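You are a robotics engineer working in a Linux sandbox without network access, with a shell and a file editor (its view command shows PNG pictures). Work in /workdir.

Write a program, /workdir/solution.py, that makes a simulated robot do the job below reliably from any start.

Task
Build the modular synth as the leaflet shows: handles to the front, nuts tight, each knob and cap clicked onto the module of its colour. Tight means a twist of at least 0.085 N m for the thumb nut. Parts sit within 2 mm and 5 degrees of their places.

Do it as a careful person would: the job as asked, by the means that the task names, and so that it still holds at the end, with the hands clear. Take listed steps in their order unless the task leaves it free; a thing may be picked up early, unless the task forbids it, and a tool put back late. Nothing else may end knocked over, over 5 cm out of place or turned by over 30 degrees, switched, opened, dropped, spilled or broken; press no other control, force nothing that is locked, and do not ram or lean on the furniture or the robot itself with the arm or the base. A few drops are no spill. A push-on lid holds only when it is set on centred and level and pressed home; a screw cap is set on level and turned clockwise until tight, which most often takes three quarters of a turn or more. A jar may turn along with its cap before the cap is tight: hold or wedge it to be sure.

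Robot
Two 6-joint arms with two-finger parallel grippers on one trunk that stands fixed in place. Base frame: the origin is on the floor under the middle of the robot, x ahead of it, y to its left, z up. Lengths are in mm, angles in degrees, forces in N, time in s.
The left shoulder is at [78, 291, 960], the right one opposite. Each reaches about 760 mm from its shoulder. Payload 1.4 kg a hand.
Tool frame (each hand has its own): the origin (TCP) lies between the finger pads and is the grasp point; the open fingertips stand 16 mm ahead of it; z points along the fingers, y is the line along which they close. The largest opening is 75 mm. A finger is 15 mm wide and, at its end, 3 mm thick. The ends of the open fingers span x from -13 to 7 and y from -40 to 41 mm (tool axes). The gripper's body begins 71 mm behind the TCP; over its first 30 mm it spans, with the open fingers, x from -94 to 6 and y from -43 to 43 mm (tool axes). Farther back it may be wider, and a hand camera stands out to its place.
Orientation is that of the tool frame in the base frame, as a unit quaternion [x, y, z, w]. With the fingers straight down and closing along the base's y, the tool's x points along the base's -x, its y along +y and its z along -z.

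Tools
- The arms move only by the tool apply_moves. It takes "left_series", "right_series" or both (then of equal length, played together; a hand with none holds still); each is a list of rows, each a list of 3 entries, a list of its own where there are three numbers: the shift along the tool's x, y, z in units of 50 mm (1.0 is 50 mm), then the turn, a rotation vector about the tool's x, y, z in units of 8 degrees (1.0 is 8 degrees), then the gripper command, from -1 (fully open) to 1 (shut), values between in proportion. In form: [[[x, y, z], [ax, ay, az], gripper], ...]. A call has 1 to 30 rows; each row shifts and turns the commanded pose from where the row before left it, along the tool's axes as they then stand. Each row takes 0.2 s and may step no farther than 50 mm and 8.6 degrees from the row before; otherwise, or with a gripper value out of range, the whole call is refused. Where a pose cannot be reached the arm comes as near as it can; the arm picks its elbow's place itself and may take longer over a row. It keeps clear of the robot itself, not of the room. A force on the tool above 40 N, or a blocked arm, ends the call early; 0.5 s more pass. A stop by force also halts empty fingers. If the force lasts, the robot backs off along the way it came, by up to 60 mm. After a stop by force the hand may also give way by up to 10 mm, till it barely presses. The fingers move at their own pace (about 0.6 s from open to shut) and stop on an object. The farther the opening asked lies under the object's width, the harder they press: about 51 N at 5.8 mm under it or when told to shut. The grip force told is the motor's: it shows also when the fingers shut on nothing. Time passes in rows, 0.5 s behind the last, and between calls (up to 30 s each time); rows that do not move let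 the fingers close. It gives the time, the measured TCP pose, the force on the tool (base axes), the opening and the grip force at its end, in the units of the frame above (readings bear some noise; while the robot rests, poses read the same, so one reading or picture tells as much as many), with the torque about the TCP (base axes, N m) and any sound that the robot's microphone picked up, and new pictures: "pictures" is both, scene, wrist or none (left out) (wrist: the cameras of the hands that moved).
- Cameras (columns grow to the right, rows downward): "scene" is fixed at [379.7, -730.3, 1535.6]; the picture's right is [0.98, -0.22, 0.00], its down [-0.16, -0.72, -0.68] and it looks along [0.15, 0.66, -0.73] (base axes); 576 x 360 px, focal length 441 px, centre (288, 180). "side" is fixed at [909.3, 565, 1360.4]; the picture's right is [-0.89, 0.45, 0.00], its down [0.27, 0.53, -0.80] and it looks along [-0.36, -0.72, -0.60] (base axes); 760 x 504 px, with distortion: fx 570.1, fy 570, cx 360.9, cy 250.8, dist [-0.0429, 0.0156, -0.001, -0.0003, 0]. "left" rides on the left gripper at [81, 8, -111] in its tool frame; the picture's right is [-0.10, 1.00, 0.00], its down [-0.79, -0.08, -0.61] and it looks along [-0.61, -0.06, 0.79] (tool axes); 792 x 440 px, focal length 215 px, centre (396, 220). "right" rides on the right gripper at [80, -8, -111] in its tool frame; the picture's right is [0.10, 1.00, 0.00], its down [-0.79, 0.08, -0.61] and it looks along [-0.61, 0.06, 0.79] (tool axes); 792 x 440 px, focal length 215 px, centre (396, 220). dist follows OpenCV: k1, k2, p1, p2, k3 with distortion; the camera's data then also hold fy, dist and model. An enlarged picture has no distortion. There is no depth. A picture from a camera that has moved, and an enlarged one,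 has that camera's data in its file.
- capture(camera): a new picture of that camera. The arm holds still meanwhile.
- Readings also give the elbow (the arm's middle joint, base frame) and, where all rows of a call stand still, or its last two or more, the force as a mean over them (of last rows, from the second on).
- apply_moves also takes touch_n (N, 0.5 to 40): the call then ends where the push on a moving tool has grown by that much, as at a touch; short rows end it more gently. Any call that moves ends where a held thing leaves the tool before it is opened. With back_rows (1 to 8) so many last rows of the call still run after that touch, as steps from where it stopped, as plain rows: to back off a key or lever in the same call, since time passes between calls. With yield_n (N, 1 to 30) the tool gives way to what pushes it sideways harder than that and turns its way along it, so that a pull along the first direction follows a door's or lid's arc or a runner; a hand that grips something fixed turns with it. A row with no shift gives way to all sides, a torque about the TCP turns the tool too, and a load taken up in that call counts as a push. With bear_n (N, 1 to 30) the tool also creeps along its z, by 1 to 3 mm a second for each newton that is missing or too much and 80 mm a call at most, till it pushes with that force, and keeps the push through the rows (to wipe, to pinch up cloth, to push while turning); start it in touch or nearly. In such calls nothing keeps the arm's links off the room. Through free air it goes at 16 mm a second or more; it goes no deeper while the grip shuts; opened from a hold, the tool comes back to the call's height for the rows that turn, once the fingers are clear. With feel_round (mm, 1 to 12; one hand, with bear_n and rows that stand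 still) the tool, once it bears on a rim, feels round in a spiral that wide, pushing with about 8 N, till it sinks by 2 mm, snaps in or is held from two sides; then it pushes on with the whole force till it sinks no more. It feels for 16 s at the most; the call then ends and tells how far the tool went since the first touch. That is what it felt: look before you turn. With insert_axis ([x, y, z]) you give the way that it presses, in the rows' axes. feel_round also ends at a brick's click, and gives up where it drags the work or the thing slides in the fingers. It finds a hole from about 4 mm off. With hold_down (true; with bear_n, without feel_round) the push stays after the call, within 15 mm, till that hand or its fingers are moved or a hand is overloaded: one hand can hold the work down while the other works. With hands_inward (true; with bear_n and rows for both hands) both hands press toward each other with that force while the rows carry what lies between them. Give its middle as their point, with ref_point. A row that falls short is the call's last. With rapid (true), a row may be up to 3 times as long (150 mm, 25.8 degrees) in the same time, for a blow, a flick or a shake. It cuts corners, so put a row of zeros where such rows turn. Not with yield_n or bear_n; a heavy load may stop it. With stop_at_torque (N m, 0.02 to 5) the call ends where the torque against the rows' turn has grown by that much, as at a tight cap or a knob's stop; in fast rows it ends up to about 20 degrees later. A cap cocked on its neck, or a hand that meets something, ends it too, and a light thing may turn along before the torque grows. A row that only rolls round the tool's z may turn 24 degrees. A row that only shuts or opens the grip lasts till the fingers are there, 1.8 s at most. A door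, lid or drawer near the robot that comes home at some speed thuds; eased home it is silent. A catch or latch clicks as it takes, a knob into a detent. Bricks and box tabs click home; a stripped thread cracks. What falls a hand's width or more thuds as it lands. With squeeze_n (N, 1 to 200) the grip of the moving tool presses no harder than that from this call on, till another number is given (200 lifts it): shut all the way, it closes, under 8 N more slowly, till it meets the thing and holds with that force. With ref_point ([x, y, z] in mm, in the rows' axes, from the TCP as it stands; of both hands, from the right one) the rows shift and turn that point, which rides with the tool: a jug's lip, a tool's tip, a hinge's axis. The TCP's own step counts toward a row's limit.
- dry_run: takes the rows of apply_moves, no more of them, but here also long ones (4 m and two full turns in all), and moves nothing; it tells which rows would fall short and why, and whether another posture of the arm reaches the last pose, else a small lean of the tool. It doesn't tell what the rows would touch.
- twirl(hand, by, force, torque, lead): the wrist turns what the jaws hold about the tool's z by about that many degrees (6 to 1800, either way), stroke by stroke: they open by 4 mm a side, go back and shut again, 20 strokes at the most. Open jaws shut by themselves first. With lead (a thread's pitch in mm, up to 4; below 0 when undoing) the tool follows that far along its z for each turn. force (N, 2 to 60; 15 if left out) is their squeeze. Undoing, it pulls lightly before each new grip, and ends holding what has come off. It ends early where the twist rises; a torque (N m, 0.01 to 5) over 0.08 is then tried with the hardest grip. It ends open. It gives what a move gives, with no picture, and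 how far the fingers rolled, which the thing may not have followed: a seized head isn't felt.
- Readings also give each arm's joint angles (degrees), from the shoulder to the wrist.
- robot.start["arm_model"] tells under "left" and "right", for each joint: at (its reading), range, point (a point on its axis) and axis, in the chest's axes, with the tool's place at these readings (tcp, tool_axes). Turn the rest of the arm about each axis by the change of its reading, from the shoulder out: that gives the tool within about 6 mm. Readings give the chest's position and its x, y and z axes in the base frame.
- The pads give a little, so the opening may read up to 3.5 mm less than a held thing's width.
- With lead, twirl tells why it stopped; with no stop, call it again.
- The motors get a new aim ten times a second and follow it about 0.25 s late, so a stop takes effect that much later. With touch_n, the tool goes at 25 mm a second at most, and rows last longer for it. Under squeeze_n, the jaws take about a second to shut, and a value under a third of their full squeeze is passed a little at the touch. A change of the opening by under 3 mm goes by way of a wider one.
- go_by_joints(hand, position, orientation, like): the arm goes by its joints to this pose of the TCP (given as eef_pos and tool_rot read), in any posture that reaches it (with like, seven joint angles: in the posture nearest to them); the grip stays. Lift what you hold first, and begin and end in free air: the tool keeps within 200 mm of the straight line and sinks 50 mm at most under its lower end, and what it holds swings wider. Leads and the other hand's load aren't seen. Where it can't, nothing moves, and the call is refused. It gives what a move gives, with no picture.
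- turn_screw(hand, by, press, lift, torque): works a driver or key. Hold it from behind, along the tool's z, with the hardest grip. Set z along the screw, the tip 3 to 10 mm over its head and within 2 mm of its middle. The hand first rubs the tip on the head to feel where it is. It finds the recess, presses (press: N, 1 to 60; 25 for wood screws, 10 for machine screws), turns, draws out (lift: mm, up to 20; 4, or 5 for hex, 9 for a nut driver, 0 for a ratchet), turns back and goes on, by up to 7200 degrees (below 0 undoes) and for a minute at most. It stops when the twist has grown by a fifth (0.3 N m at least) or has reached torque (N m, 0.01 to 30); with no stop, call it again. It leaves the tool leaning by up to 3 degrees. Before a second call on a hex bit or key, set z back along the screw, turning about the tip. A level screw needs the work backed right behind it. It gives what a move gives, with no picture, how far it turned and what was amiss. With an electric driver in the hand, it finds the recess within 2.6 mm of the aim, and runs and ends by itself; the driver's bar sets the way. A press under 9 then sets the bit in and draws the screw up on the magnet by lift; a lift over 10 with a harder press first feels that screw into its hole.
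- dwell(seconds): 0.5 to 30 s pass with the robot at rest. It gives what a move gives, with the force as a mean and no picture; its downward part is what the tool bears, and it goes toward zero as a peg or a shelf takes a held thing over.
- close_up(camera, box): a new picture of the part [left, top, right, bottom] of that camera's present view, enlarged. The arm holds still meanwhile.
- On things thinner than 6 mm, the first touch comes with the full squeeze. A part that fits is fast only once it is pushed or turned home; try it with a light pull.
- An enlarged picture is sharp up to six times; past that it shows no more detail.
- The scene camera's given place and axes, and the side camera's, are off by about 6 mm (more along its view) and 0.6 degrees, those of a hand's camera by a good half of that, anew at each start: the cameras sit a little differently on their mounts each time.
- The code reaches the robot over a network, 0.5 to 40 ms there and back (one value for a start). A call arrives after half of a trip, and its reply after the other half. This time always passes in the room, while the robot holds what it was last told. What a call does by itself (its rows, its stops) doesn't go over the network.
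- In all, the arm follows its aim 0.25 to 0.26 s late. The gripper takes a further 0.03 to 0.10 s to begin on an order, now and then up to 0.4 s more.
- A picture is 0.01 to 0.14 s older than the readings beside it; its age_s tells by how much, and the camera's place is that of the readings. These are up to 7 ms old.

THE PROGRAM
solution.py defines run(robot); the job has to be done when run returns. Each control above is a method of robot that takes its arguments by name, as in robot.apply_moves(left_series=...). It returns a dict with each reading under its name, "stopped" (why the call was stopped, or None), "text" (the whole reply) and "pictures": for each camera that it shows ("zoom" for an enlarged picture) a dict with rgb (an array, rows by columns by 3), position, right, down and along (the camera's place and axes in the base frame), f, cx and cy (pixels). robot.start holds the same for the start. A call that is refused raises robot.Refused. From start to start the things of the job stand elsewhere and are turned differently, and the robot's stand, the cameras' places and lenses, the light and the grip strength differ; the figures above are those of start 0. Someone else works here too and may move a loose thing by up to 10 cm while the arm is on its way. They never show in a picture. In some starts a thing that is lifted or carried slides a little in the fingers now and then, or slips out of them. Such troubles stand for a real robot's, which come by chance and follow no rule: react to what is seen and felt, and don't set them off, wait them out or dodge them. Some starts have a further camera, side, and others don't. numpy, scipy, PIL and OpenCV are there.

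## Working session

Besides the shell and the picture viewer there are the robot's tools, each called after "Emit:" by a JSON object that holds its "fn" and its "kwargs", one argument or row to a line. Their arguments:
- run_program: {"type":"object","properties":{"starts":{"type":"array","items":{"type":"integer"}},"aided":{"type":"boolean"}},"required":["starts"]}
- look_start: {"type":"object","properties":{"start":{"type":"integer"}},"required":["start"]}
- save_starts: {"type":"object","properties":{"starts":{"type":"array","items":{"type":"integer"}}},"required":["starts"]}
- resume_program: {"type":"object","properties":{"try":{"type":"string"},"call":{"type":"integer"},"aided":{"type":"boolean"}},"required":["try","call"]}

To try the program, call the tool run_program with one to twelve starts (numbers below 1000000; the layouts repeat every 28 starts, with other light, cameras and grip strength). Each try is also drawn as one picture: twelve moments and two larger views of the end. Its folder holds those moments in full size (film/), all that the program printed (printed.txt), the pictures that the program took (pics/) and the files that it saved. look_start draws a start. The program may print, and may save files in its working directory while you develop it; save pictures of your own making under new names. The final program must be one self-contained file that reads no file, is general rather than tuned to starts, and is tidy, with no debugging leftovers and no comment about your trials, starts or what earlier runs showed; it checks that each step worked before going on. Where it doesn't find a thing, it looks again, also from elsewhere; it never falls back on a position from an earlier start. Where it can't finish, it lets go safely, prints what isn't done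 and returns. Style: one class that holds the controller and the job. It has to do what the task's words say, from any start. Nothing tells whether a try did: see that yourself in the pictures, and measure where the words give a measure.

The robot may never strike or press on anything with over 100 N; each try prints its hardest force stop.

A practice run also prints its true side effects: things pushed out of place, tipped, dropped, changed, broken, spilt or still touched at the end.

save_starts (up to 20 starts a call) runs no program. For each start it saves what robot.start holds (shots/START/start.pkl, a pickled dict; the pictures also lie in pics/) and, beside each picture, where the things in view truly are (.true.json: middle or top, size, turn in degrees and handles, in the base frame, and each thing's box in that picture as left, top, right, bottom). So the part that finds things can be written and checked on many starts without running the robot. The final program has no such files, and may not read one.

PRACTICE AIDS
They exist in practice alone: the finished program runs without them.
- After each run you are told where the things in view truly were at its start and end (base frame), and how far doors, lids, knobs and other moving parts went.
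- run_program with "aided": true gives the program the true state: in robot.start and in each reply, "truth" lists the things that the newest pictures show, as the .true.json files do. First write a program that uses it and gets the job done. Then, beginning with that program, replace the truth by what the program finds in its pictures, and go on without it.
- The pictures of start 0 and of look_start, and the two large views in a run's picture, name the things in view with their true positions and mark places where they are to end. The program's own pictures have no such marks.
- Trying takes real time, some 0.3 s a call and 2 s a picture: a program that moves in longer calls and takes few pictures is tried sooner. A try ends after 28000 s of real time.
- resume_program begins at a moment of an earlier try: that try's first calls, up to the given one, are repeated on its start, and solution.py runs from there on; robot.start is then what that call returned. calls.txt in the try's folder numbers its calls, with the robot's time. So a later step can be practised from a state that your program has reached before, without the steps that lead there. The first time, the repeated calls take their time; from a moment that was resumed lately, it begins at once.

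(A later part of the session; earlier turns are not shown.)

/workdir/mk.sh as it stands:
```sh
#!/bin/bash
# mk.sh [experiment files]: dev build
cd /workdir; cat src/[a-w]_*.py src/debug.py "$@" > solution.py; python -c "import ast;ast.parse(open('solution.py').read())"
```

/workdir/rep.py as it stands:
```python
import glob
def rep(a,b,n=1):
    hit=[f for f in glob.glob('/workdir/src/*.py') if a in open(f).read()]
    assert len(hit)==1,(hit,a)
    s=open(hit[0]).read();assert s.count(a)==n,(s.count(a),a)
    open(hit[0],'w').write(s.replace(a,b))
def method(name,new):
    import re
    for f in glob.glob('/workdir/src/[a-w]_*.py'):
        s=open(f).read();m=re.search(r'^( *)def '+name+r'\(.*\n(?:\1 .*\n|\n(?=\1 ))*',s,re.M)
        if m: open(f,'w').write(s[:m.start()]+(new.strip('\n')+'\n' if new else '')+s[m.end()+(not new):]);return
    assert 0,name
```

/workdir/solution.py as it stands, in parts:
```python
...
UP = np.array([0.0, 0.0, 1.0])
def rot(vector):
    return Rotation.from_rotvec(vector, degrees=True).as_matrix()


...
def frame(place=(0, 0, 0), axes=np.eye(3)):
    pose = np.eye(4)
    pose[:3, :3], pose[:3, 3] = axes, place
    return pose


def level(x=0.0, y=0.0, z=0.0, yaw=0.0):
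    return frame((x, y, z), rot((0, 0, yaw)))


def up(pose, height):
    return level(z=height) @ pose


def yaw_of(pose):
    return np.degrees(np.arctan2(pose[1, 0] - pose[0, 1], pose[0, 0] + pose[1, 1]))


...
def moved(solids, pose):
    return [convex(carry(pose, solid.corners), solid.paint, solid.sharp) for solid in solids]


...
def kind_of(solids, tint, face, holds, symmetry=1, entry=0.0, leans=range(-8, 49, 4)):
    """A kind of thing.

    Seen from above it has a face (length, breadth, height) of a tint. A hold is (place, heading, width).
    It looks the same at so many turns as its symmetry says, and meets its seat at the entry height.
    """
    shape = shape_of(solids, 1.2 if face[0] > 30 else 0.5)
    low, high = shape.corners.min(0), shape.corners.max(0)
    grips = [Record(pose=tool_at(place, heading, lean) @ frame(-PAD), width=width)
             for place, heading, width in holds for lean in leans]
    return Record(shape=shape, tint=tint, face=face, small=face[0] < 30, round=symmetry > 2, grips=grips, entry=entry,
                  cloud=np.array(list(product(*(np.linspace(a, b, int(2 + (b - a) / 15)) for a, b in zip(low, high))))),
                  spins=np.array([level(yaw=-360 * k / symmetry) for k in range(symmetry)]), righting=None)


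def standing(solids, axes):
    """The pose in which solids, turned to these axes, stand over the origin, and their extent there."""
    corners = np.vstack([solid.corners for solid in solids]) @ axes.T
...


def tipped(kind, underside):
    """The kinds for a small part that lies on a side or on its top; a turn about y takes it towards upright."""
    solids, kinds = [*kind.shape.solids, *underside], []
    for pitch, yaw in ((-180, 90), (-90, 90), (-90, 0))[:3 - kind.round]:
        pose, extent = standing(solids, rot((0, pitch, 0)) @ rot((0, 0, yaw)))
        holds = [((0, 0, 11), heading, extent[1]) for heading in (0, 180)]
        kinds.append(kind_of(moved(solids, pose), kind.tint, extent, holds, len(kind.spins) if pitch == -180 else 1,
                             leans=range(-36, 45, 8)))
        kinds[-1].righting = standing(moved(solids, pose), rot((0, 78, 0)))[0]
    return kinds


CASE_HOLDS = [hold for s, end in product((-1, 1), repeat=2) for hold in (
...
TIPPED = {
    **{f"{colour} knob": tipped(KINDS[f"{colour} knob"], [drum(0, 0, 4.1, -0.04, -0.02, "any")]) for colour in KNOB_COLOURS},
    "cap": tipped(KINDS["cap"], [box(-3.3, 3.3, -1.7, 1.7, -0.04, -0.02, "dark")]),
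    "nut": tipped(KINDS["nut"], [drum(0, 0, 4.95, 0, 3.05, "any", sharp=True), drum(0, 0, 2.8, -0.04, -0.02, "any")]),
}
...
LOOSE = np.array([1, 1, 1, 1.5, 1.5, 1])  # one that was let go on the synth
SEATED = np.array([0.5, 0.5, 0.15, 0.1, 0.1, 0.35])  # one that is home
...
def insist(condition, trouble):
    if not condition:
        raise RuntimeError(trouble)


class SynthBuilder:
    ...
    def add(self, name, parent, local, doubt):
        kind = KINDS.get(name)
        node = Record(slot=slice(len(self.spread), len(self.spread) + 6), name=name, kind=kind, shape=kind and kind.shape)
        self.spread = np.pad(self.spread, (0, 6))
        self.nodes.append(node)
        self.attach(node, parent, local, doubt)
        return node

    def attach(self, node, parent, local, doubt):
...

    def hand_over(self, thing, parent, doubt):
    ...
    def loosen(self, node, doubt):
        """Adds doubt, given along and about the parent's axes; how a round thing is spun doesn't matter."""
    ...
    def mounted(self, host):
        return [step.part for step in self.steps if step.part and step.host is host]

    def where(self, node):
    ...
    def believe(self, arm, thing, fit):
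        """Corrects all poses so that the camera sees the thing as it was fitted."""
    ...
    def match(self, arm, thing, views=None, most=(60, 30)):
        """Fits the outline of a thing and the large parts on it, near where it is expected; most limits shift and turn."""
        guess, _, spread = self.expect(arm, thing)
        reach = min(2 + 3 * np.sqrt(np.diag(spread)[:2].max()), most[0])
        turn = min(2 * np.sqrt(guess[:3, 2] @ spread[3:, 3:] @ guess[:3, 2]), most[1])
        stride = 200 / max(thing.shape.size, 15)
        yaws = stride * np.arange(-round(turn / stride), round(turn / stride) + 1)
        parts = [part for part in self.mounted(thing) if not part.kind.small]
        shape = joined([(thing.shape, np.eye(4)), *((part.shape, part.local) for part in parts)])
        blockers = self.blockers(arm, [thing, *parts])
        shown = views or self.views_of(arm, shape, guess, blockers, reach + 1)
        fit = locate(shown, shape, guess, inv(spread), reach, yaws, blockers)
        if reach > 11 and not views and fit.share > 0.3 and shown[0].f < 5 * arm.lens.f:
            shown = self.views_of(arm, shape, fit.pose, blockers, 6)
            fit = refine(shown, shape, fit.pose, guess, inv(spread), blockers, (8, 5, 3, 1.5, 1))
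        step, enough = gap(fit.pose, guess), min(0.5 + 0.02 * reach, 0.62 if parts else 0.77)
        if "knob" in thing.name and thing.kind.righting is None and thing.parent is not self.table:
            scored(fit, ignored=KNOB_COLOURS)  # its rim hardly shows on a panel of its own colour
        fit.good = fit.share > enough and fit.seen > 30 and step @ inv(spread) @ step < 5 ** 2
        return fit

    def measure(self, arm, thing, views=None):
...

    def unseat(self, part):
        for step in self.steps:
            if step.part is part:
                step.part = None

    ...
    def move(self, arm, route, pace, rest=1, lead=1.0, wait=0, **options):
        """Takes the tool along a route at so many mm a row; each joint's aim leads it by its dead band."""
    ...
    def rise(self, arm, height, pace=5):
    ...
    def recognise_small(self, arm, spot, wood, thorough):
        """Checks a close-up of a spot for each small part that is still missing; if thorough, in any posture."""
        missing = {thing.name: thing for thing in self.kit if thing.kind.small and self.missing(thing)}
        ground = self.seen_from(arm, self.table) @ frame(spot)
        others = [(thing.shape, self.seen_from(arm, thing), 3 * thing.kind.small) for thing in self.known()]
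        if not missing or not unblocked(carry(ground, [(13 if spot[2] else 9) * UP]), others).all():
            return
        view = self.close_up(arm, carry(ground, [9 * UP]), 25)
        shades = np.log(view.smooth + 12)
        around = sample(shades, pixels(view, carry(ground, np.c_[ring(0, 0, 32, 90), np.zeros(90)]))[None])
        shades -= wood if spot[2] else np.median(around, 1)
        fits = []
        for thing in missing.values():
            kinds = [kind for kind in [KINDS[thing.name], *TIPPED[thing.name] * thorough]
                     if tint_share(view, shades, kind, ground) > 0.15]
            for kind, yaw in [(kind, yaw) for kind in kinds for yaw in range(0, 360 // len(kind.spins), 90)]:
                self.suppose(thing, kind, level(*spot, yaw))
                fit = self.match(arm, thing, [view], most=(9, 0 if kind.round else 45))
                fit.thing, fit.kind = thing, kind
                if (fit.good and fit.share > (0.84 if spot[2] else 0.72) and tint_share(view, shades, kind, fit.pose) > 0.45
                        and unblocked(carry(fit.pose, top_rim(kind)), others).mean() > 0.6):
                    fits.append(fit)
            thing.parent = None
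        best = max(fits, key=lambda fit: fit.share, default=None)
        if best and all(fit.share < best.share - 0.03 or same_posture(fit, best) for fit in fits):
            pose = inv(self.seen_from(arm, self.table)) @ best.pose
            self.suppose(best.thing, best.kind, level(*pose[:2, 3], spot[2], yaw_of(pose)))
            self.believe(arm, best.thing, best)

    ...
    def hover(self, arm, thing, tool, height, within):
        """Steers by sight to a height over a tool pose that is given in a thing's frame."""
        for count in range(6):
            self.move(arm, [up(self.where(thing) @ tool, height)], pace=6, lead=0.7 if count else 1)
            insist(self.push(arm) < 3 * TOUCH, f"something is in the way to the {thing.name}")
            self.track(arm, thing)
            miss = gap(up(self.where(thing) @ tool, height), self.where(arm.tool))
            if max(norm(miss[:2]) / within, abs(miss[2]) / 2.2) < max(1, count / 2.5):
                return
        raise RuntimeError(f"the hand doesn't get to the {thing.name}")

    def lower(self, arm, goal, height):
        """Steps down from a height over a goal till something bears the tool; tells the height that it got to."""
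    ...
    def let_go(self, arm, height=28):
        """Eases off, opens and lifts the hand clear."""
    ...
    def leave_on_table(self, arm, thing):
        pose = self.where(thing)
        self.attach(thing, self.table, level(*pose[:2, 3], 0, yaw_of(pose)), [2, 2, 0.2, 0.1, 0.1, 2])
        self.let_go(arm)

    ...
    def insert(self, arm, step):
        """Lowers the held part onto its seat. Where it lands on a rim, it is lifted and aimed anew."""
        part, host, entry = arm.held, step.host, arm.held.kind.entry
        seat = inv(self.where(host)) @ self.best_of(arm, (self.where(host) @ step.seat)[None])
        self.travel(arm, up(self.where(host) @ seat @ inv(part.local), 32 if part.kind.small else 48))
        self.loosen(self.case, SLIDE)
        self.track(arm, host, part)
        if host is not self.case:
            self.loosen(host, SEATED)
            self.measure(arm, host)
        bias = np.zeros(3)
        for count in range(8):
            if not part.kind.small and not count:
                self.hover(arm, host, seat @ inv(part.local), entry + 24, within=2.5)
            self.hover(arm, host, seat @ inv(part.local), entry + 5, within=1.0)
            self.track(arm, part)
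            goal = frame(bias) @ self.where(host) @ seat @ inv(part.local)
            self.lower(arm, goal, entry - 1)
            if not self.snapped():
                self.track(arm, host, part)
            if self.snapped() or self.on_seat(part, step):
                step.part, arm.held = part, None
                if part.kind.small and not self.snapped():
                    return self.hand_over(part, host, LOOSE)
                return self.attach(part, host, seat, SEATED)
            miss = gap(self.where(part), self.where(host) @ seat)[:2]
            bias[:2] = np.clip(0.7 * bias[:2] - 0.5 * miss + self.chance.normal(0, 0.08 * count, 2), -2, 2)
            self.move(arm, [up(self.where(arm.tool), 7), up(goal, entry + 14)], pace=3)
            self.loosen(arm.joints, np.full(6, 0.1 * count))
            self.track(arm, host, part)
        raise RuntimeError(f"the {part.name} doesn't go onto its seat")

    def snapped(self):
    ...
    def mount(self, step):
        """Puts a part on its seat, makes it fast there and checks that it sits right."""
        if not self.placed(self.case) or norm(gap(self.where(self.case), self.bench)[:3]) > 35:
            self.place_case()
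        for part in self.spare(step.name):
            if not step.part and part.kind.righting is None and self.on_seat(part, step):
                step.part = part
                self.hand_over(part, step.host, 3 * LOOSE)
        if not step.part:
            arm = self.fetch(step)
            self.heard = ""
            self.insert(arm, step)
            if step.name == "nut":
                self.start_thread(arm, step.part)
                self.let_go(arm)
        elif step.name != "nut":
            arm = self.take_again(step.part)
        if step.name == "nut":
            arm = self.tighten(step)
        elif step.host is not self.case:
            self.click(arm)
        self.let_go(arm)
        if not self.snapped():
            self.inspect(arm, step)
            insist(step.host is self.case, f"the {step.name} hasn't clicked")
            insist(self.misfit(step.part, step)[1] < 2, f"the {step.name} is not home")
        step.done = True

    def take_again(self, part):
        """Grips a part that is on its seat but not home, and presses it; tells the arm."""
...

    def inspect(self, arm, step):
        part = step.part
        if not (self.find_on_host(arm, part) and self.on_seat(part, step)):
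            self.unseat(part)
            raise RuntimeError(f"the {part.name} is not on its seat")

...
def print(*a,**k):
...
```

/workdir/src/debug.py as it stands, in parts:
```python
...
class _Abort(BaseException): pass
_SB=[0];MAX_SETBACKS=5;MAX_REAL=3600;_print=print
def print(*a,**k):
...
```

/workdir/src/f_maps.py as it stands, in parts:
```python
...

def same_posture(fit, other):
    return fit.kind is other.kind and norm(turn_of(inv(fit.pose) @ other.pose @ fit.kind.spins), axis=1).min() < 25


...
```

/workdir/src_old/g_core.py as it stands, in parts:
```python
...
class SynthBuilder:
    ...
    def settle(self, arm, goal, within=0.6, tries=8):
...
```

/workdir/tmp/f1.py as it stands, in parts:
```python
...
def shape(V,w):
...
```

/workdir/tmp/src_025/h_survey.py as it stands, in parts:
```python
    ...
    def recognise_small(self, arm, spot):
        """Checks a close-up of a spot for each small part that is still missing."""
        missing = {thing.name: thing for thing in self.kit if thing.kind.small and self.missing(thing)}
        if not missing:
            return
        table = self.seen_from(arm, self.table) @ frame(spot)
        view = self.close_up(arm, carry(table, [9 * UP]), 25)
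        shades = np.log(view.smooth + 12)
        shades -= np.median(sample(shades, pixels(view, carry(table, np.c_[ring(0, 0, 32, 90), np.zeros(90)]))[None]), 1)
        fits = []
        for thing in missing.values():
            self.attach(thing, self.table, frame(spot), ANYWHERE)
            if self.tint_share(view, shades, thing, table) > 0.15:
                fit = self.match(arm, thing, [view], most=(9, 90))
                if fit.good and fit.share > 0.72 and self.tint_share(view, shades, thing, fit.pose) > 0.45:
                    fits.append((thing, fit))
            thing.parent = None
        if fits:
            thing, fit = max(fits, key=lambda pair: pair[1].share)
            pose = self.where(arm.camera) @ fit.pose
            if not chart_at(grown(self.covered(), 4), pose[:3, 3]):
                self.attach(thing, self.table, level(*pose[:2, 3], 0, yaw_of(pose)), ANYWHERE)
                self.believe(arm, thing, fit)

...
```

```bash
cd /workdir && cat > tmp/e60.py <<'EOF'
import sys; sys.path.insert(0,'/workdir')
from rep import *
# 1 perched module
rep("return [step.part for step in self.steps if step.part and step.host is host]","return [step.part for step in self.steps if step.done and step.host is host]")
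rep("""                if part.kind.small and not self.snapped():
                    return self.hand_over(part, host, LOOSE)
                return self.attach(part, host, seat, SEATED)
""","""                return self.attach(part, host, seat, SEATED) if self.snapped() else self.hand_over(part, host, LOOSE)
""")
rep("""            insist(step.host is self.case, f"the {step.name} hasn't clicked")
""","""            insist(step.host is self.case, f"the {step.name} hasn't clicked")
            if step.name != "nut":
                self.settle(step)
""")
rep("""    def inspect(self, arm, step):
""","""    def settle(self, step):
        \"\"\"Sees to it that a large part lies flat on its seat; one that rests on its neighbour's edge is slid off it.\"\"\"
        part = step.part
        for _ in range(3):
            downhill = part.local[:3, 2] * [1, 1, 0]
            if norm(downhill) < 0.02:
                return self.attach(part, step.host, level(*part.local[:2, 3], step.seat[2, 3], yaw_of(part.local)), SEATED)
            arm = self.take_again(part)
            self.rise(arm, 1.5)
            shift = self.where(step.host)[:3, :3] @ downhill * 2.5 / norm(downhill)
            self.lower(arm, frame(shift) @ self.where(arm.tool), 0)
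            self.let_go(arm)
            self.inspect(arm, step)

    def inspect(self, arm, step):
""")
# 2 stale module poses
rep("min(0.5 + 0.02 * reach, 0.62 if parts else 0.77)","min(0.5 + 0.02 * reach, 0.77) * (0.8 if parts else 1)")
rep("""        if host is not self.case:
            self.loosen(host, SEATED)
            self.measure(arm, host)
""","""        self.review_modules(arm, last=host)
""")
rep("""    def unseat(self, part):
""","""    def review_modules(self, arm, last):
        \"\"\"Measures anew where the mounted modules sit, for they have some play on their studs.\"\"\"
        for module in sorted(self.mounted(self.case), key=lambda part: part is last):
            if "module" in module.name:
                self.loosen(module, SEATED)
                fit = self.match(arm, module)
                if fit.good and (fit.share > 0.8 or module is last):
                    self.believe(arm, module, fit)
                self.hand_over(module, self.case, 0.3 * SEATED)

    def unseat(self, part):
""")
# 3 hover
rep("""        for count in range(6):
            self.move(arm, [up(self.where(thing) @ tool, height)]""","""        for count in range(10):
            self.move(arm, [up(self.where(thing) @ tool, height)]""")
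rep("abs(miss[2]) / 2.2) < max(1, count / 2.5):","abs(miss[2]) / (2.2 + 0.08 * height)) < np.clip(count / 2.5, 1, 2):")
# 4 tipped parts
rep("for k in range(symmetry)]), righting=None)","for k in range(symmetry)]), axis=UP, righting=None)")
method('tipped','''
def tipped(kind, underside):
    """The kinds for a small part that lies on a side or on its top; a turn about y takes its axis towards upright."""
    solids, kinds = [*kind.shape.solids, *underside], []
    for pitch, yaw, symmetry in ((-180, 90, len(kind.spins)), (-90, 90, 1), (-90, 0, 1))[:3 - kind.round]:
        pose, extent = standing(solids, rot((0, pitch, 0)) @ rot((0, 0, yaw)))
        holds = [((0, 0, 11), heading, extent[0 if heading % 180 else 1]) for heading in range(0, 360 // symmetry, 90)]
        lying = kind_of(moved(solids, pose), kind.tint, extent, holds, symmetry, leans=range(-36, 45, 8))
        lying.axis, lying.righting = pose[:3, 2], standing(lying.shape.solids, rot((0, 78, 0)))[0]
        kinds.append(lying)
    return kinds
''')
method('same_posture','')
rep("name=name, kind=kind, shape=kind and kind.shape)","name=name, kind=kind,\n                      shape=kind and kind.shape, axis=UP)")
rep("""        pose = self.where(thing)
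        self.attach(thing, self.table, level(*pose[:2, 3], 0""","""        pose = self.where(thing)
        thing.axis = pose[:3, :3] @ thing.kind.axis
        self.attach(thing, self.table, level(*pose[:2, 3], 0""")
rep("""                fit.thing, fit.kind = thing, kind
""","""                fit.thing, fit.kind, fit.axis = thing, kind, (self.where(arm.camera) @ fit.pose)[:3, :3] @ kind.axis
""")
rep("""        best = max(fits, key=lambda fit: fit.share, default=None)
        if best and all(fit.share < best.share - 0.03 or same_posture(fit, best) for fit in fits):
""","""        if fits:
            best = max(fits, key=lambda fit: fit.share + 0.06 * fit.axis @ fit.thing.axis)  # likeliest as it was left
""")
EOF
python tmp/e60.py && sed -n '/^def tint_share/,/^def peaks_of/p' src/f_maps.py && cat tmp/y6.py && ./mk.sh && python -c "
import time;t=time.time();exec(open('solution.py').read());print(time.time()-t,[[len(k.grips) for k in v] for v in TIPPED.values()])"
```

```text
def tint_share(view, shades, kind, pose):
    """How much of the rim of a small part's top, at a pose in the camera's frame, has its tint."""
    return tinted(sample(shades, pixels(view, carry(pose, top_rim(kind)))[None]), kind.tint).mean()



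def peaks_of(chart, least, count):

MAX_SETBACKS=14;MAX_REAL=2700
_F=[None]
_move0=SynthBuilder.move;_insert0=SynthBuilder.insert
def _move1(s,arm,route,pace,*a,**k):
    if pace==38 and arm.held and isinstance(_F[0],tuple):
        frac=_F[0][0];_F[0]=None
        n=max(1,round(frac*len(route)));_move0(s,arm,route[:n],pace,rest=0)
        say('NOTE drop',arm.held.name,frac,p6(inv(s.where(s.case))@s.where(arm.held)));place=s.where(arm.held)[:3,3]
        s.jaws(arm,s.width(arm)+6);s.jaws(arm,0);pic(s,arm,[place-40*UP],'dropped',45+arm.held.shape.size);say('NOTE',f'#{_N[0]-1}')
        raise RuntimeError('INJECTED drop')
    return _move0(s,arm,route,pace,*a,**k)
def _insert1(s,arm,step):
    f=_F[0]
    if isinstance(f,str):
        _F[0]=None;place=s.where(arm.held)[:3,3]
        T=up(s.where(arm.tool),20);R=frame(axes=rot((42,0,0) if f=='A' else (-50,0,0)))
        s.move(arm,[T,T@R],pace=10);s.jaws(arm,s.width(arm)+5);s.move(arm,[up(T,30)],pace=10);s.jaws(arm,0)
        pic(s,arm,[place],'tipped',55);say('NOTE',f'#{_N[0]-1}')
        raise RuntimeError('INJECTED tip')
    if isinstance(f,float): _F[0]=(f,)
    return _insert0(s,arm,step)
SynthBuilder.move=_move1;SynthBuilder.insert=_insert1
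_spare0=SynthBuilder.spare
def _spare1(s,name):
    r=_spare0(s,name);return [p for p in r if p.kind.righting is not None] or r
SynthBuilder.spare=_spare1
def _attempt(self, action, *arguments):
    for count in range(4):
        try:
            if count: self.recover()
            action(*arguments)
            return True
        except Exception as trouble:
            print(f"Setback: {trouble}.")
    return False
def experiment(b):
    y=b.reading['left_eef_pos'][1]
    if abs(y-199.2)>.3: return b.build()
    SynthBuilder.attempt=_attempt
    plans=[[(0,1.0),(1,.5),(2,1.0),(3,.8),(4,.65),'lose',(5,None)],
           [(0,None),(1,None),(4,None),(9,'A'),(5,'A'),(15,'B'),(10,'B'),(16,'B')],
           [(0,None),(1,None),(4,None),(9,1.0),(15,1.0),(5,1.0),(10,.5),(16,.5),(6,.5)]]
    b.attempt(b.get_ready);b.attempt(b.place_case)
    for item in plans[0 if y>400 else 1 if y<220 else 2]:
        if item=='lose':
            b.case.local=level(40,-30,0)@b.case.local@level(yaw=10);continue
        _F[0]=item[1]
        if not b.attempt(b.mount,b.steps[item[0]]): b.attempt(b.empty_hands)
        if time.time()-_T0>MAX_REAL: break
    b.attempt(b.withdraw)
1.9267442226409912 [[11, 44], [11, 44], [11, 44], [22, 44, 44], [11, 44]]
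```

```bash
cd /workdir && cat > tmp/e61.py <<'EOF'
import sys; sys.path.insert(0,'/workdir')
from rep import *
rep("                self.hand_over(module, self.case, 0.3 * SEATED)\n","")
rep("\n\n\n\ndef peaks_of","\n\n\ndef peaks_of")
rep("MAX_SETBACKS=5;MAX_REAL=3600","MAX_SETBACKS=10;MAX_REAL=4200")
EOF
python tmp/e61.py && ./mk.sh && cat ov.py lg.sh
```

```text
import sys,re
from lv import rundir
# ov.py RUN [t0 [t1]] : one line per step
for run in [a for a in sys.argv[1:] if '_' in a]:
    ts=[float(a) for a in sys.argv[1:] if '_' not in a]+[0,1e9][len([a for a in sys.argv[1:] if '_' not in a]):]
    out=[f'##### {run}'];prev=''
    for l in open(rundir(run)+'/o.txt'):
        m=re.match(r'(\d+) +(.*)',l)
        if not m: out.append('\n'+l.rstrip()[:160]);continue
        t,s=int(m[1]),re.sub(r' +',' ',m[2]).replace('[ ','[').replace('. ',' ').replace('.]',']')
        if not ts[0]<=t<=ts[1]: continue
        g=lambda p:(re.search(p,s) or [0,'?'])[1]
        if s.startswith('==='): out.append(f'\n{t} '+s[4:].replace('MOUNT ','').replace(' module','').split(' [')[0]+':')
        elif s.startswith('grasped'): out.append(f" <{g(r'grasped (.*?) [lr] ').split()[0]} {g(r' ([lr]) ')} {g(r'(h-?\d+ l-?\d+)')} e{g(r'elb (\d+)')}>")
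        elif s.startswith('lowered'): out.append(f" v{g(r'lowered (\S+)')}e{g(r'elb (\d+)')}")
        elif s.startswith('misfit'):
            if s!=prev and not prev.startswith('stroke'): out.append(s[7:])
        elif s.startswith('STROKES'): out.append(f" S{s.split()[1][0]}{s.split()[2]}{s.split()[-1]}:")
        elif s.startswith('stroke'): out.append(f" {round(100*float(s.split()[1]))}"+s.split()[2].strip('-')[:1]+(g(r' z (\S+)') if ' T ' in s else ''))
        elif s.startswith('HEARD'): out.append(' '+s[6:].upper())
        elif s.startswith('press'): out.append(' p'+g(r'\((\d+)'))
        elif s.startswith('!!!'): out.append(f"\n  !!! {t} c{g(r'call (\d+)')} "+re.sub(r'stopped in row.*?hand\): |; the commanded.*?one| \(the readings.*?\)|attempt|[\',]','',s.split('Setback: ')[1])[:170])
        elif s.startswith('SURVEY'): out.append(f"\n  {t} survey missing {g(r'MISSING (.*) z')}")
        elif s.startswith('LAST'): w=s.split();out.append(f' L{w[1][0]}{w[2]}/{len(w)-6}['+' '.join(w[3:][-7:])+']')
        elif s.startswith(('END','ABORT','NOTE')): out.append(f'\n{t} {s}')
        elif s.startswith('PLAN CASE'): out.append(' '+re.sub(r' 7\d\d\.?\d? -?0\S* -?0\S*','',s[10:])[:70])
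        elif 'BAD' in s: out.append('x')
        if not s.startswith('#'): prev=s
    print(re.sub(r'x{6,}',lambda m:f'x{len(m[0])}',''.join(out)))
#!/bin/bash
# lg.sh RUN t0 t1 [width]
awk -v a=$2 -v b=$3 '$1>=a && $1<=b' runs/*${1/_/_start}/o.txt | grep -v "CHECKP\|  front\|chart" | sed 's/SURVEY.*MISSING/SURVEY MISSING/; s/   */ /g; s/\[ /[/g' | cut -c1-${4:-110}
```

Emit:
{"fn": "run_program", "kwargs": {
  "starts": [56,57,58,59,60,61]
}}

```text
start 56: the program ran to its end; ended at 1770 s after 1547 calls; force stops 0; side effects: none; picture: runs/029_start56/film.png
truly, at the start (base frame, mm): synth case middle [627.0, -70.0, 770.0], turned -96.0 degrees; power board middle [467.0, -40.0, 747.0], turned 113.0 degrees; oscillator module middle [572.0, 205.0, 763.0], turned -91.0 degrees; filter module middle [642.0, -333.0, 763.0], turned -86.0 degrees; envelope module middle [633.0, 130.0, 763.0], turned -85.0 degrees; mixer module middle [653.0, -254.0, 763.0], turned -94.0 degrees; thumb nut middle [535.0, -284.0, 747.0], turned -139.0 degrees; thumb nut middle [505.0, 266.0, 747.0], turned -160.0 degrees; thumb nut middle [414.0, 101.0, 747.0], turned -101.0 degrees; thumb nut middle [485.0, 151.0, 747.0], turned 93.0 degrees; knob middle [417.0, -201.0, 748.0], turned -65.0 degrees; knob middle [608.0, -403.0, 748.0], turned -103.0 degrees; knob middle [460.0, -307.0, 748.0], turned -117.0 degrees; knob middle [434.0, 179.0, 748.0], turned -80.0 degrees; knob middle [491.0, 110.0, 748.0], turned -62.0 degrees; knob middle [499.0, -284.0, 748.0], turned -94.0 degrees
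truly, at the end (base frame, mm): synth case middle [449.0, -51.0, 770.0], turned -101.0 degrees; power board middle [449.0, -52.0, 758.0], turned 79.0 degrees; oscillator module middle [463.0, 23.0, 790.0], turned -101.0 degrees; filter module middle [454.0, -26.0, 790.0], turned -101.0 degrees; envelope module middle [444.0, -77.0, 790.0], turned -101.0 degrees; mixer module middle [435.0, -127.0, 790.0], turned -101.0 degrees; thumb nut middle [495.0, -138.0, 801.0], turned -146.0 degrees; thumb nut middle [514.0, -38.0, 801.0], turned 128.0 degrees; thumb nut middle [523.0, 12.0, 801.0], turned -121.0 degrees; thumb nut middle [504.0, -88.0, 801.0], turned 40.0 degrees; knob middle [488.0, 18.0, 804.0], turned -47.0 degrees; knob middle [451.0, 25.0, 804.0], turned -24.0 degrees; knob middle [479.0, -31.0, 804.0], turned -83.0 degrees; knob middle [442.0, -24.0, 804.0], turned -106.0 degrees; knob middle [433.0, -75.0, 804.0], turned -73.0 degrees; knob middle [470.0, -82.0, 804.0], turned -60.0 degrees
Setback: the cap hasn't clicked.
Setback: the cap hasn't clicked.
Setback: the cap hasn't clicked.
Setback: the cap hasn't clicked.
Setback: the cap hasn't clicked.
Setback: the cap hasn't clicked.
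Setback: the cap hasn't clicked.
Not done: cap, cap

start 57: the program ran to its end; ended at 1728 s after 1537 calls; force stops 0; side effects: none; picture: runs/029_start57/film.png
truly, at the start (base frame, mm): synth case middle [662.0, 105.0, 770.0], turned -83.0 degrees; power board middle [515.0, 68.0, 747.0], turned -95.0 degrees; oscillator module middle [670.0, 381.0, 763.0], turned -117.0 degrees; filter module middle [675.0, -194.0, 763.0], turned -76.0 degrees; envelope module middle [696.0, 281.0, 763.0], turned -88.0 degrees; mixer module middle [674.0, -87.0, 763.0], turned -92.0 degrees; thumb nut middle [426.0, -16.0, 747.0], turned 89.0 degrees; thumb nut middle [589.0, 301.0, 747.0], turned 80.0 degrees; thumb nut middle [489.0, 205.0, 747.0], turned 59.0 degrees; thumb nut middle [467.0, 244.0, 747.0], turned -158.0 degrees; knob middle [493.0, -79.0, 748.0], turned -94.0 degrees; knob middle [456.0, -81.0, 748.0], turned -70.0 degrees; knob middle [559.0, -185.0, 748.0], turned -73.0 degrees; knob middle [543.0, 373.0, 748.0], turned -72.0 degrees; knob middle [571.0, 261.0, 748.0], turned -83.0 degrees; knob middle [533.0, -100.0, 748.0], turned -67.0 degrees
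truly, at the end (base frame, mm): synth case middle [499.0, 98.0, 770.0], turned -75.0 degrees; power board middle [499.0, 97.0, 758.0], turned 105.0 degrees; oscillator module middle [479.0, 171.0, 790.0], turned -75.0 degrees; filter module middle [493.0, 122.0, 790.0], turned -75.0 degrees; envelope module middle [506.0, 73.0, 790.0], turned -75.0 degrees; mixer module middle [520.0, 24.0, 790.0], turned -75.0 degrees; thumb nut middle [578.0, 40.0, 801.0], turned 76.0 degrees; thumb nut middle [565.0, 89.0, 801.0], turned 1.0 degrees; thumb nut middle [539.0, 187.0, 801.0], turned 28.0 degrees; thumb nut middle [552.0, 138.0, 801.0], turned 157.0 degrees; knob middle [467.0, 167.0, 804.0], turned -79.0 degrees; knob middle [504.0, 177.0, 804.0], turned -70.0 degrees; knob middle [482.0, 119.0, 804.0], turned -43.0 degrees; knob middle [518.0, 129.0, 804.0], turned -117.0 degrees; knob middle [531.0, 80.0, 804.0], turned -128.0 degrees; knob middle [495.0, 70.0, 804.0], turned -38.0 degrees
Setback: the yellow module is not seen where it was expected.
The synth is built.

start 58: the program ran to its end; ended at 1603 s after 1414 calls; force stops 0; side effects: none; picture: runs/029_start58/film.png
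truly, at the start (base frame, mm): synth case middle [475.0, 42.0, 770.0], turned -97.0 degrees; power board middle [326.0, 52.0, 747.0], turned -106.0 degrees; oscillator module middle [535.0, 327.0, 763.0], turned -88.0 degrees; filter module middle [510.0, -260.0, 763.0], turned -86.0 degrees; envelope module middle [500.0, 237.0, 763.0], turned 86.0 degrees; mixer module middle [537.0, -162.0, 763.0], turned -66.0 degrees; thumb nut middle [336.0, -140.0, 747.0], turned 125.0 degrees; thumb nut middle [339.0, 340.0, 747.0], turned 122.0 degrees; thumb nut middle [334.0, 178.0, 747.0], turned 95.0 degrees; thumb nut middle [280.0, 204.0, 747.0], turned 122.0 degrees; knob middle [383.0, -176.0, 748.0], turned -108.0 degrees; knob middle [433.0, -161.0, 748.0], turned -62.0 degrees; knob middle [334.0, -90.0, 748.0], turned -74.0 degrees; knob middle [340.0, 216.0, 748.0], turned 128.0 degrees; knob middle [403.0, 214.0, 748.0], turned -110.0 degrees; knob middle [406.0, -119.0, 748.0], turned -69.0 degrees
truly, at the end (base frame, mm): synth case middle [474.0, 42.0, 770.0], turned -97.0 degrees; power board middle [473.0, 42.0, 758.0], turned -97.0 degrees; oscillator module middle [483.0, 117.0, 790.0], turned -97.0 degrees; filter module middle [476.0, 67.0, 790.0], turned -97.0 degrees; envelope module middle [470.0, 16.0, 790.0], turned -97.0 degrees; mixer module middle [465.0, -34.0, 790.0], turned -97.0 degrees; thumb nut middle [544.0, 110.0, 801.0], turned 132.0 degrees; thumb nut middle [538.0, 60.0, 801.0], turned -3.0 degrees; thumb nut middle [525.0, -41.0, 801.0], turned 34.0 degrees; thumb nut middle [531.0, 9.0, 801.0], turned 7.0 degrees; knob middle [509.0, 114.0, 804.0], turned -71.0 degrees; knob middle [471.0, 119.0, 804.0], turned -39.0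 degrees; knob middle [502.0, 63.0, 804.0], turned -36.0 degrees; knob middle [465.0, 68.0, 804.0], turned 91.0 degrees; knob middle [496.0, 13.0, 804.0], turned -133.0 degrees; knob middle [458.0, 18.0, 804.0], turned -61.0 degrees
The synth is built.

start 59: the program ran to its end; ended at 1504 s after 1394 calls; force stops 0; side effects: none; picture: runs/029_start59/film.png
truly, at the start (base frame, mm): synth case middle [571.0, 35.0, 770.0], turned -103.0 degrees; power board middle [431.0, 9.0, 747.0], turned -85.0 degrees; oscillator module middle [544.0, 304.0, 763.0], turned -89.0 degrees; filter module middle [585.0, -243.0, 763.0], turned -74.0 degrees; envelope module middle [592.0, 222.0, 763.0], turned -87.0 degrees; mixer module middle [614.0, -152.0, 763.0], turned -87.0 degrees; thumb nut middle [377.0, -30.0, 747.0], turned 80.0 degrees; thumb nut middle [357.0, 286.0, 747.0], turned -55.0 degrees; thumb nut middle [491.0, 240.0, 747.0], turned -104.0 degrees; thumb nut middle [363.0, 136.0, 747.0], turned 107.0 degrees; knob middle [459.0, -180.0, 748.0], turned -99.0 degrees; knob middle [448.0, -275.0, 748.0], turned 156.0 degrees; knob middle [329.0, -199.0, 748.0], turned -96.0 degrees; knob middle [335.0, 203.0, 748.0], turned -106.0 degrees; knob middle [475.0, 203.0, 748.0], turned -103.0 degrees; knob middle [474.0, -128.0, 748.0], turned -69.0 degrees
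truly, at the end (base frame, mm): synth case middle [416.0, 37.0, 770.0], turned -106.0 degrees; power board middle [416.0, 37.0, 758.0], turned -106.0 degrees; oscillator module middle [436.0, 111.0, 790.0], turned -106.0 degrees; filter module middle [422.0, 62.0, 790.0], turned -106.0 degrees; envelope module middle [408.0, 12.0, 790.0], turned -106.0 degrees; mixer module middle [395.0, -37.0, 790.0], turned -106.0 degrees; thumb nut middle [454.0, -53.0, 801.0], turned 47.0 degrees; thumb nut middle [496.0, 93.0, 801.0], turned -114.0 degrees; thumb nut middle [468.0, -4.0, 801.0], turned -164.0 degrees; thumb nut middle [482.0, 44.0, 801.0], turned 66.0 degrees; knob middle [461.0, 104.0, 804.0], turned -70.0 degrees; knob middle [425.0, 114.0, 804.0], turned -55.0 degrees; knob middle [411.0, 65.0, 804.0], turned -67.0 degrees; knob middle [447.0, 55.0, 804.0], turned -121.0 degrees; knob middle [433.0, 5.0, 804.0], turned -133.0 degrees; knob middle [397.0, 15.0, 804.0], turned -55.0 degrees
Setback: the nut is not seen where it was expected.
The synth is built.

start 60: the program ran to its end; ended at 1446 s after 1266 calls; force stops 0; side effects: none; picture: runs/029_start60/film.png
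truly, at the start (base frame, mm): synth case middle [607.0, -88.0, 770.0], turned -92.0 degrees; power board middle [412.0, -42.0, 747.0], turned 125.0 degrees; oscillator module middle [612.0, 191.0, 763.0], turned -86.0 degrees; filter module middle [541.0, -357.0, 763.0], turned -98.0 degrees; envelope module middle [587.0, 104.0, 763.0], turned -86.0 degrees; mixer module middle [536.0, -247.0, 763.0], turned -89.0 degrees; thumb nut middle [359.0, -205.0, 747.0], turned 114.0 degrees; thumb nut middle [400.0, 239.0, 747.0], turned 56.0 degrees; thumb nut middle [422.0, 195.0, 747.0], turned 96.0 degrees; thumb nut middle [415.0, 122.0, 747.0], turned 89.0 degrees; knob middle [498.0, -177.0, 748.0], turned -120.0 degrees; knob middle [332.0, -278.0, 748.0], turned -95.0 degrees; knob middle [421.0, -172.0, 748.0], turned -84.0 degrees; knob middle [455.0, 241.0, 748.0], turned -114.0 degrees; knob middle [451.0, 125.0, 748.0], turned -129.0 degrees; knob middle [433.0, -269.0, 748.0], turned -78.0 degrees
truly, at the end (base frame, mm): synth case middle [409.0, -45.0, 770.0], turned -98.0 degrees; power board middle [409.0, -45.0, 758.0], turned 82.0 degrees; oscillator module middle [419.0, 30.0, 790.0], turned -97.0 degrees; filter module middle [413.0, -21.0, 790.0], turned -98.0 degrees; envelope module middle [407.0, -70.0, 790.0], turned -98.0 degrees; mixer module middle [399.0, -121.0, 790.0], turned -97.0 degrees; thumb nut middle [460.0, -129.0, 801.0], turned 96.0 degrees; thumb nut middle [467.0, -79.0, 801.0], turned 7.0 degrees; thumb nut middle [480.0, 22.0, 801.0], turned 42.0 degrees; thumb nut middle [473.0, -28.0, 801.0], turned 49.0 degrees; knob middle [407.0, 32.0, 804.0], turned -23.0 degrees; knob middle [445.0, 27.0, 804.0], turned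 -58.0 degrees; knob middle [438.0, -24.0, 804.0], turned -62.0 degrees; knob middle [401.0, -19.0, 804.0], turned -137.0 degrees; knob middle [395.0, -69.0, 804.0], turned -152.0 degrees; knob middle [432.0, -74.0, 804.0], turned -56.0 degrees
Setback: the board is not seen where it was expected.
The synth is built.

start 61: the program ran to its end; ended at 1972 s after 1720 calls; force stops 0; side effects: none; picture: runs/029_start61/film.png
truly, at the start (base frame, mm): synth case middle [672.0, -62.0, 770.0], turned -97.0 degrees; power board middle [498.0, -70.0, 747.0], turned -61.0 degrees; oscillator module middle [734.0, 202.0, 763.0], turned -65.0 degrees; filter module middle [669.0, -349.0, 763.0], turned -83.0 degrees; envelope module middle [669.0, 107.0, 763.0], turned -87.0 degrees; mixer module middle [682.0, -243.0, 763.0], turned -86.0 degrees; thumb nut middle [500.0, -233.0, 747.0], turned 111.0 degrees; thumb nut middle [480.0, 180.0, 747.0], turned 67.0 degrees; thumb nut middle [508.0, 114.0, 747.0], turned -4.0 degrees; thumb nut middle [475.0, 92.0, 747.0], turned 98.0 degrees; knob middle [433.0, -227.0, 748.0], turned -65.0 degrees; knob middle [558.0, -318.0, 748.0], turned -128.0 degrees; knob middle [547.0, -267.0, 748.0], turned -124.0 degrees; knob middle [569.0, 140.0, 748.0], turned -95.0 degrees; knob middle [516.0, 57.0, 748.0], turned 153.0 degrees; knob middle [498.0, -192.0, 748.0], turned -115.0 degrees
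truly, at the end (base frame, mm): synth case middle [503.0, -49.0, 770.0], turned -102.0 degrees; power board middle [503.0, -49.0, 758.0], turned 78.0 degrees; oscillator module middle [519.0, 26.0, 790.0], turned -102.0 degrees; filter module middle [509.0, -25.0, 790.0], turned -102.0 degrees; envelope module middle [498.0, -75.0, 790.0], turned -102.0 degrees; mixer module middle [487.0, -124.0, 790.0], turned -102.0 degrees; thumb nut middle [547.0, -137.0, 801.0], turned 71.0 degrees; thumb nut middle [579.0, 12.0, 801.0], turned -5.0 degrees; thumb nut middle [558.0, -87.0, 801.0], turned -43.0 degrees; thumb nut middle [568.0, -37.0, 801.0], turned 55.0 degrees; knob middle [544.0, 21.0, 804.0], turned -47.0 degrees; knob middle [507.0, 29.0, 804.0], turned -94.0 degrees; knob middle [534.0, -31.0, 804.0], turned -91.0 degrees; knob middle [497.0, -23.0, 804.0], turned -122.0 degrees; knob middle [524.0, -80.0, 804.0], turned 141.0 degrees; knob middle [487.0, -72.0, 804.0], turned -171.0 degrees
The synth is built.
```

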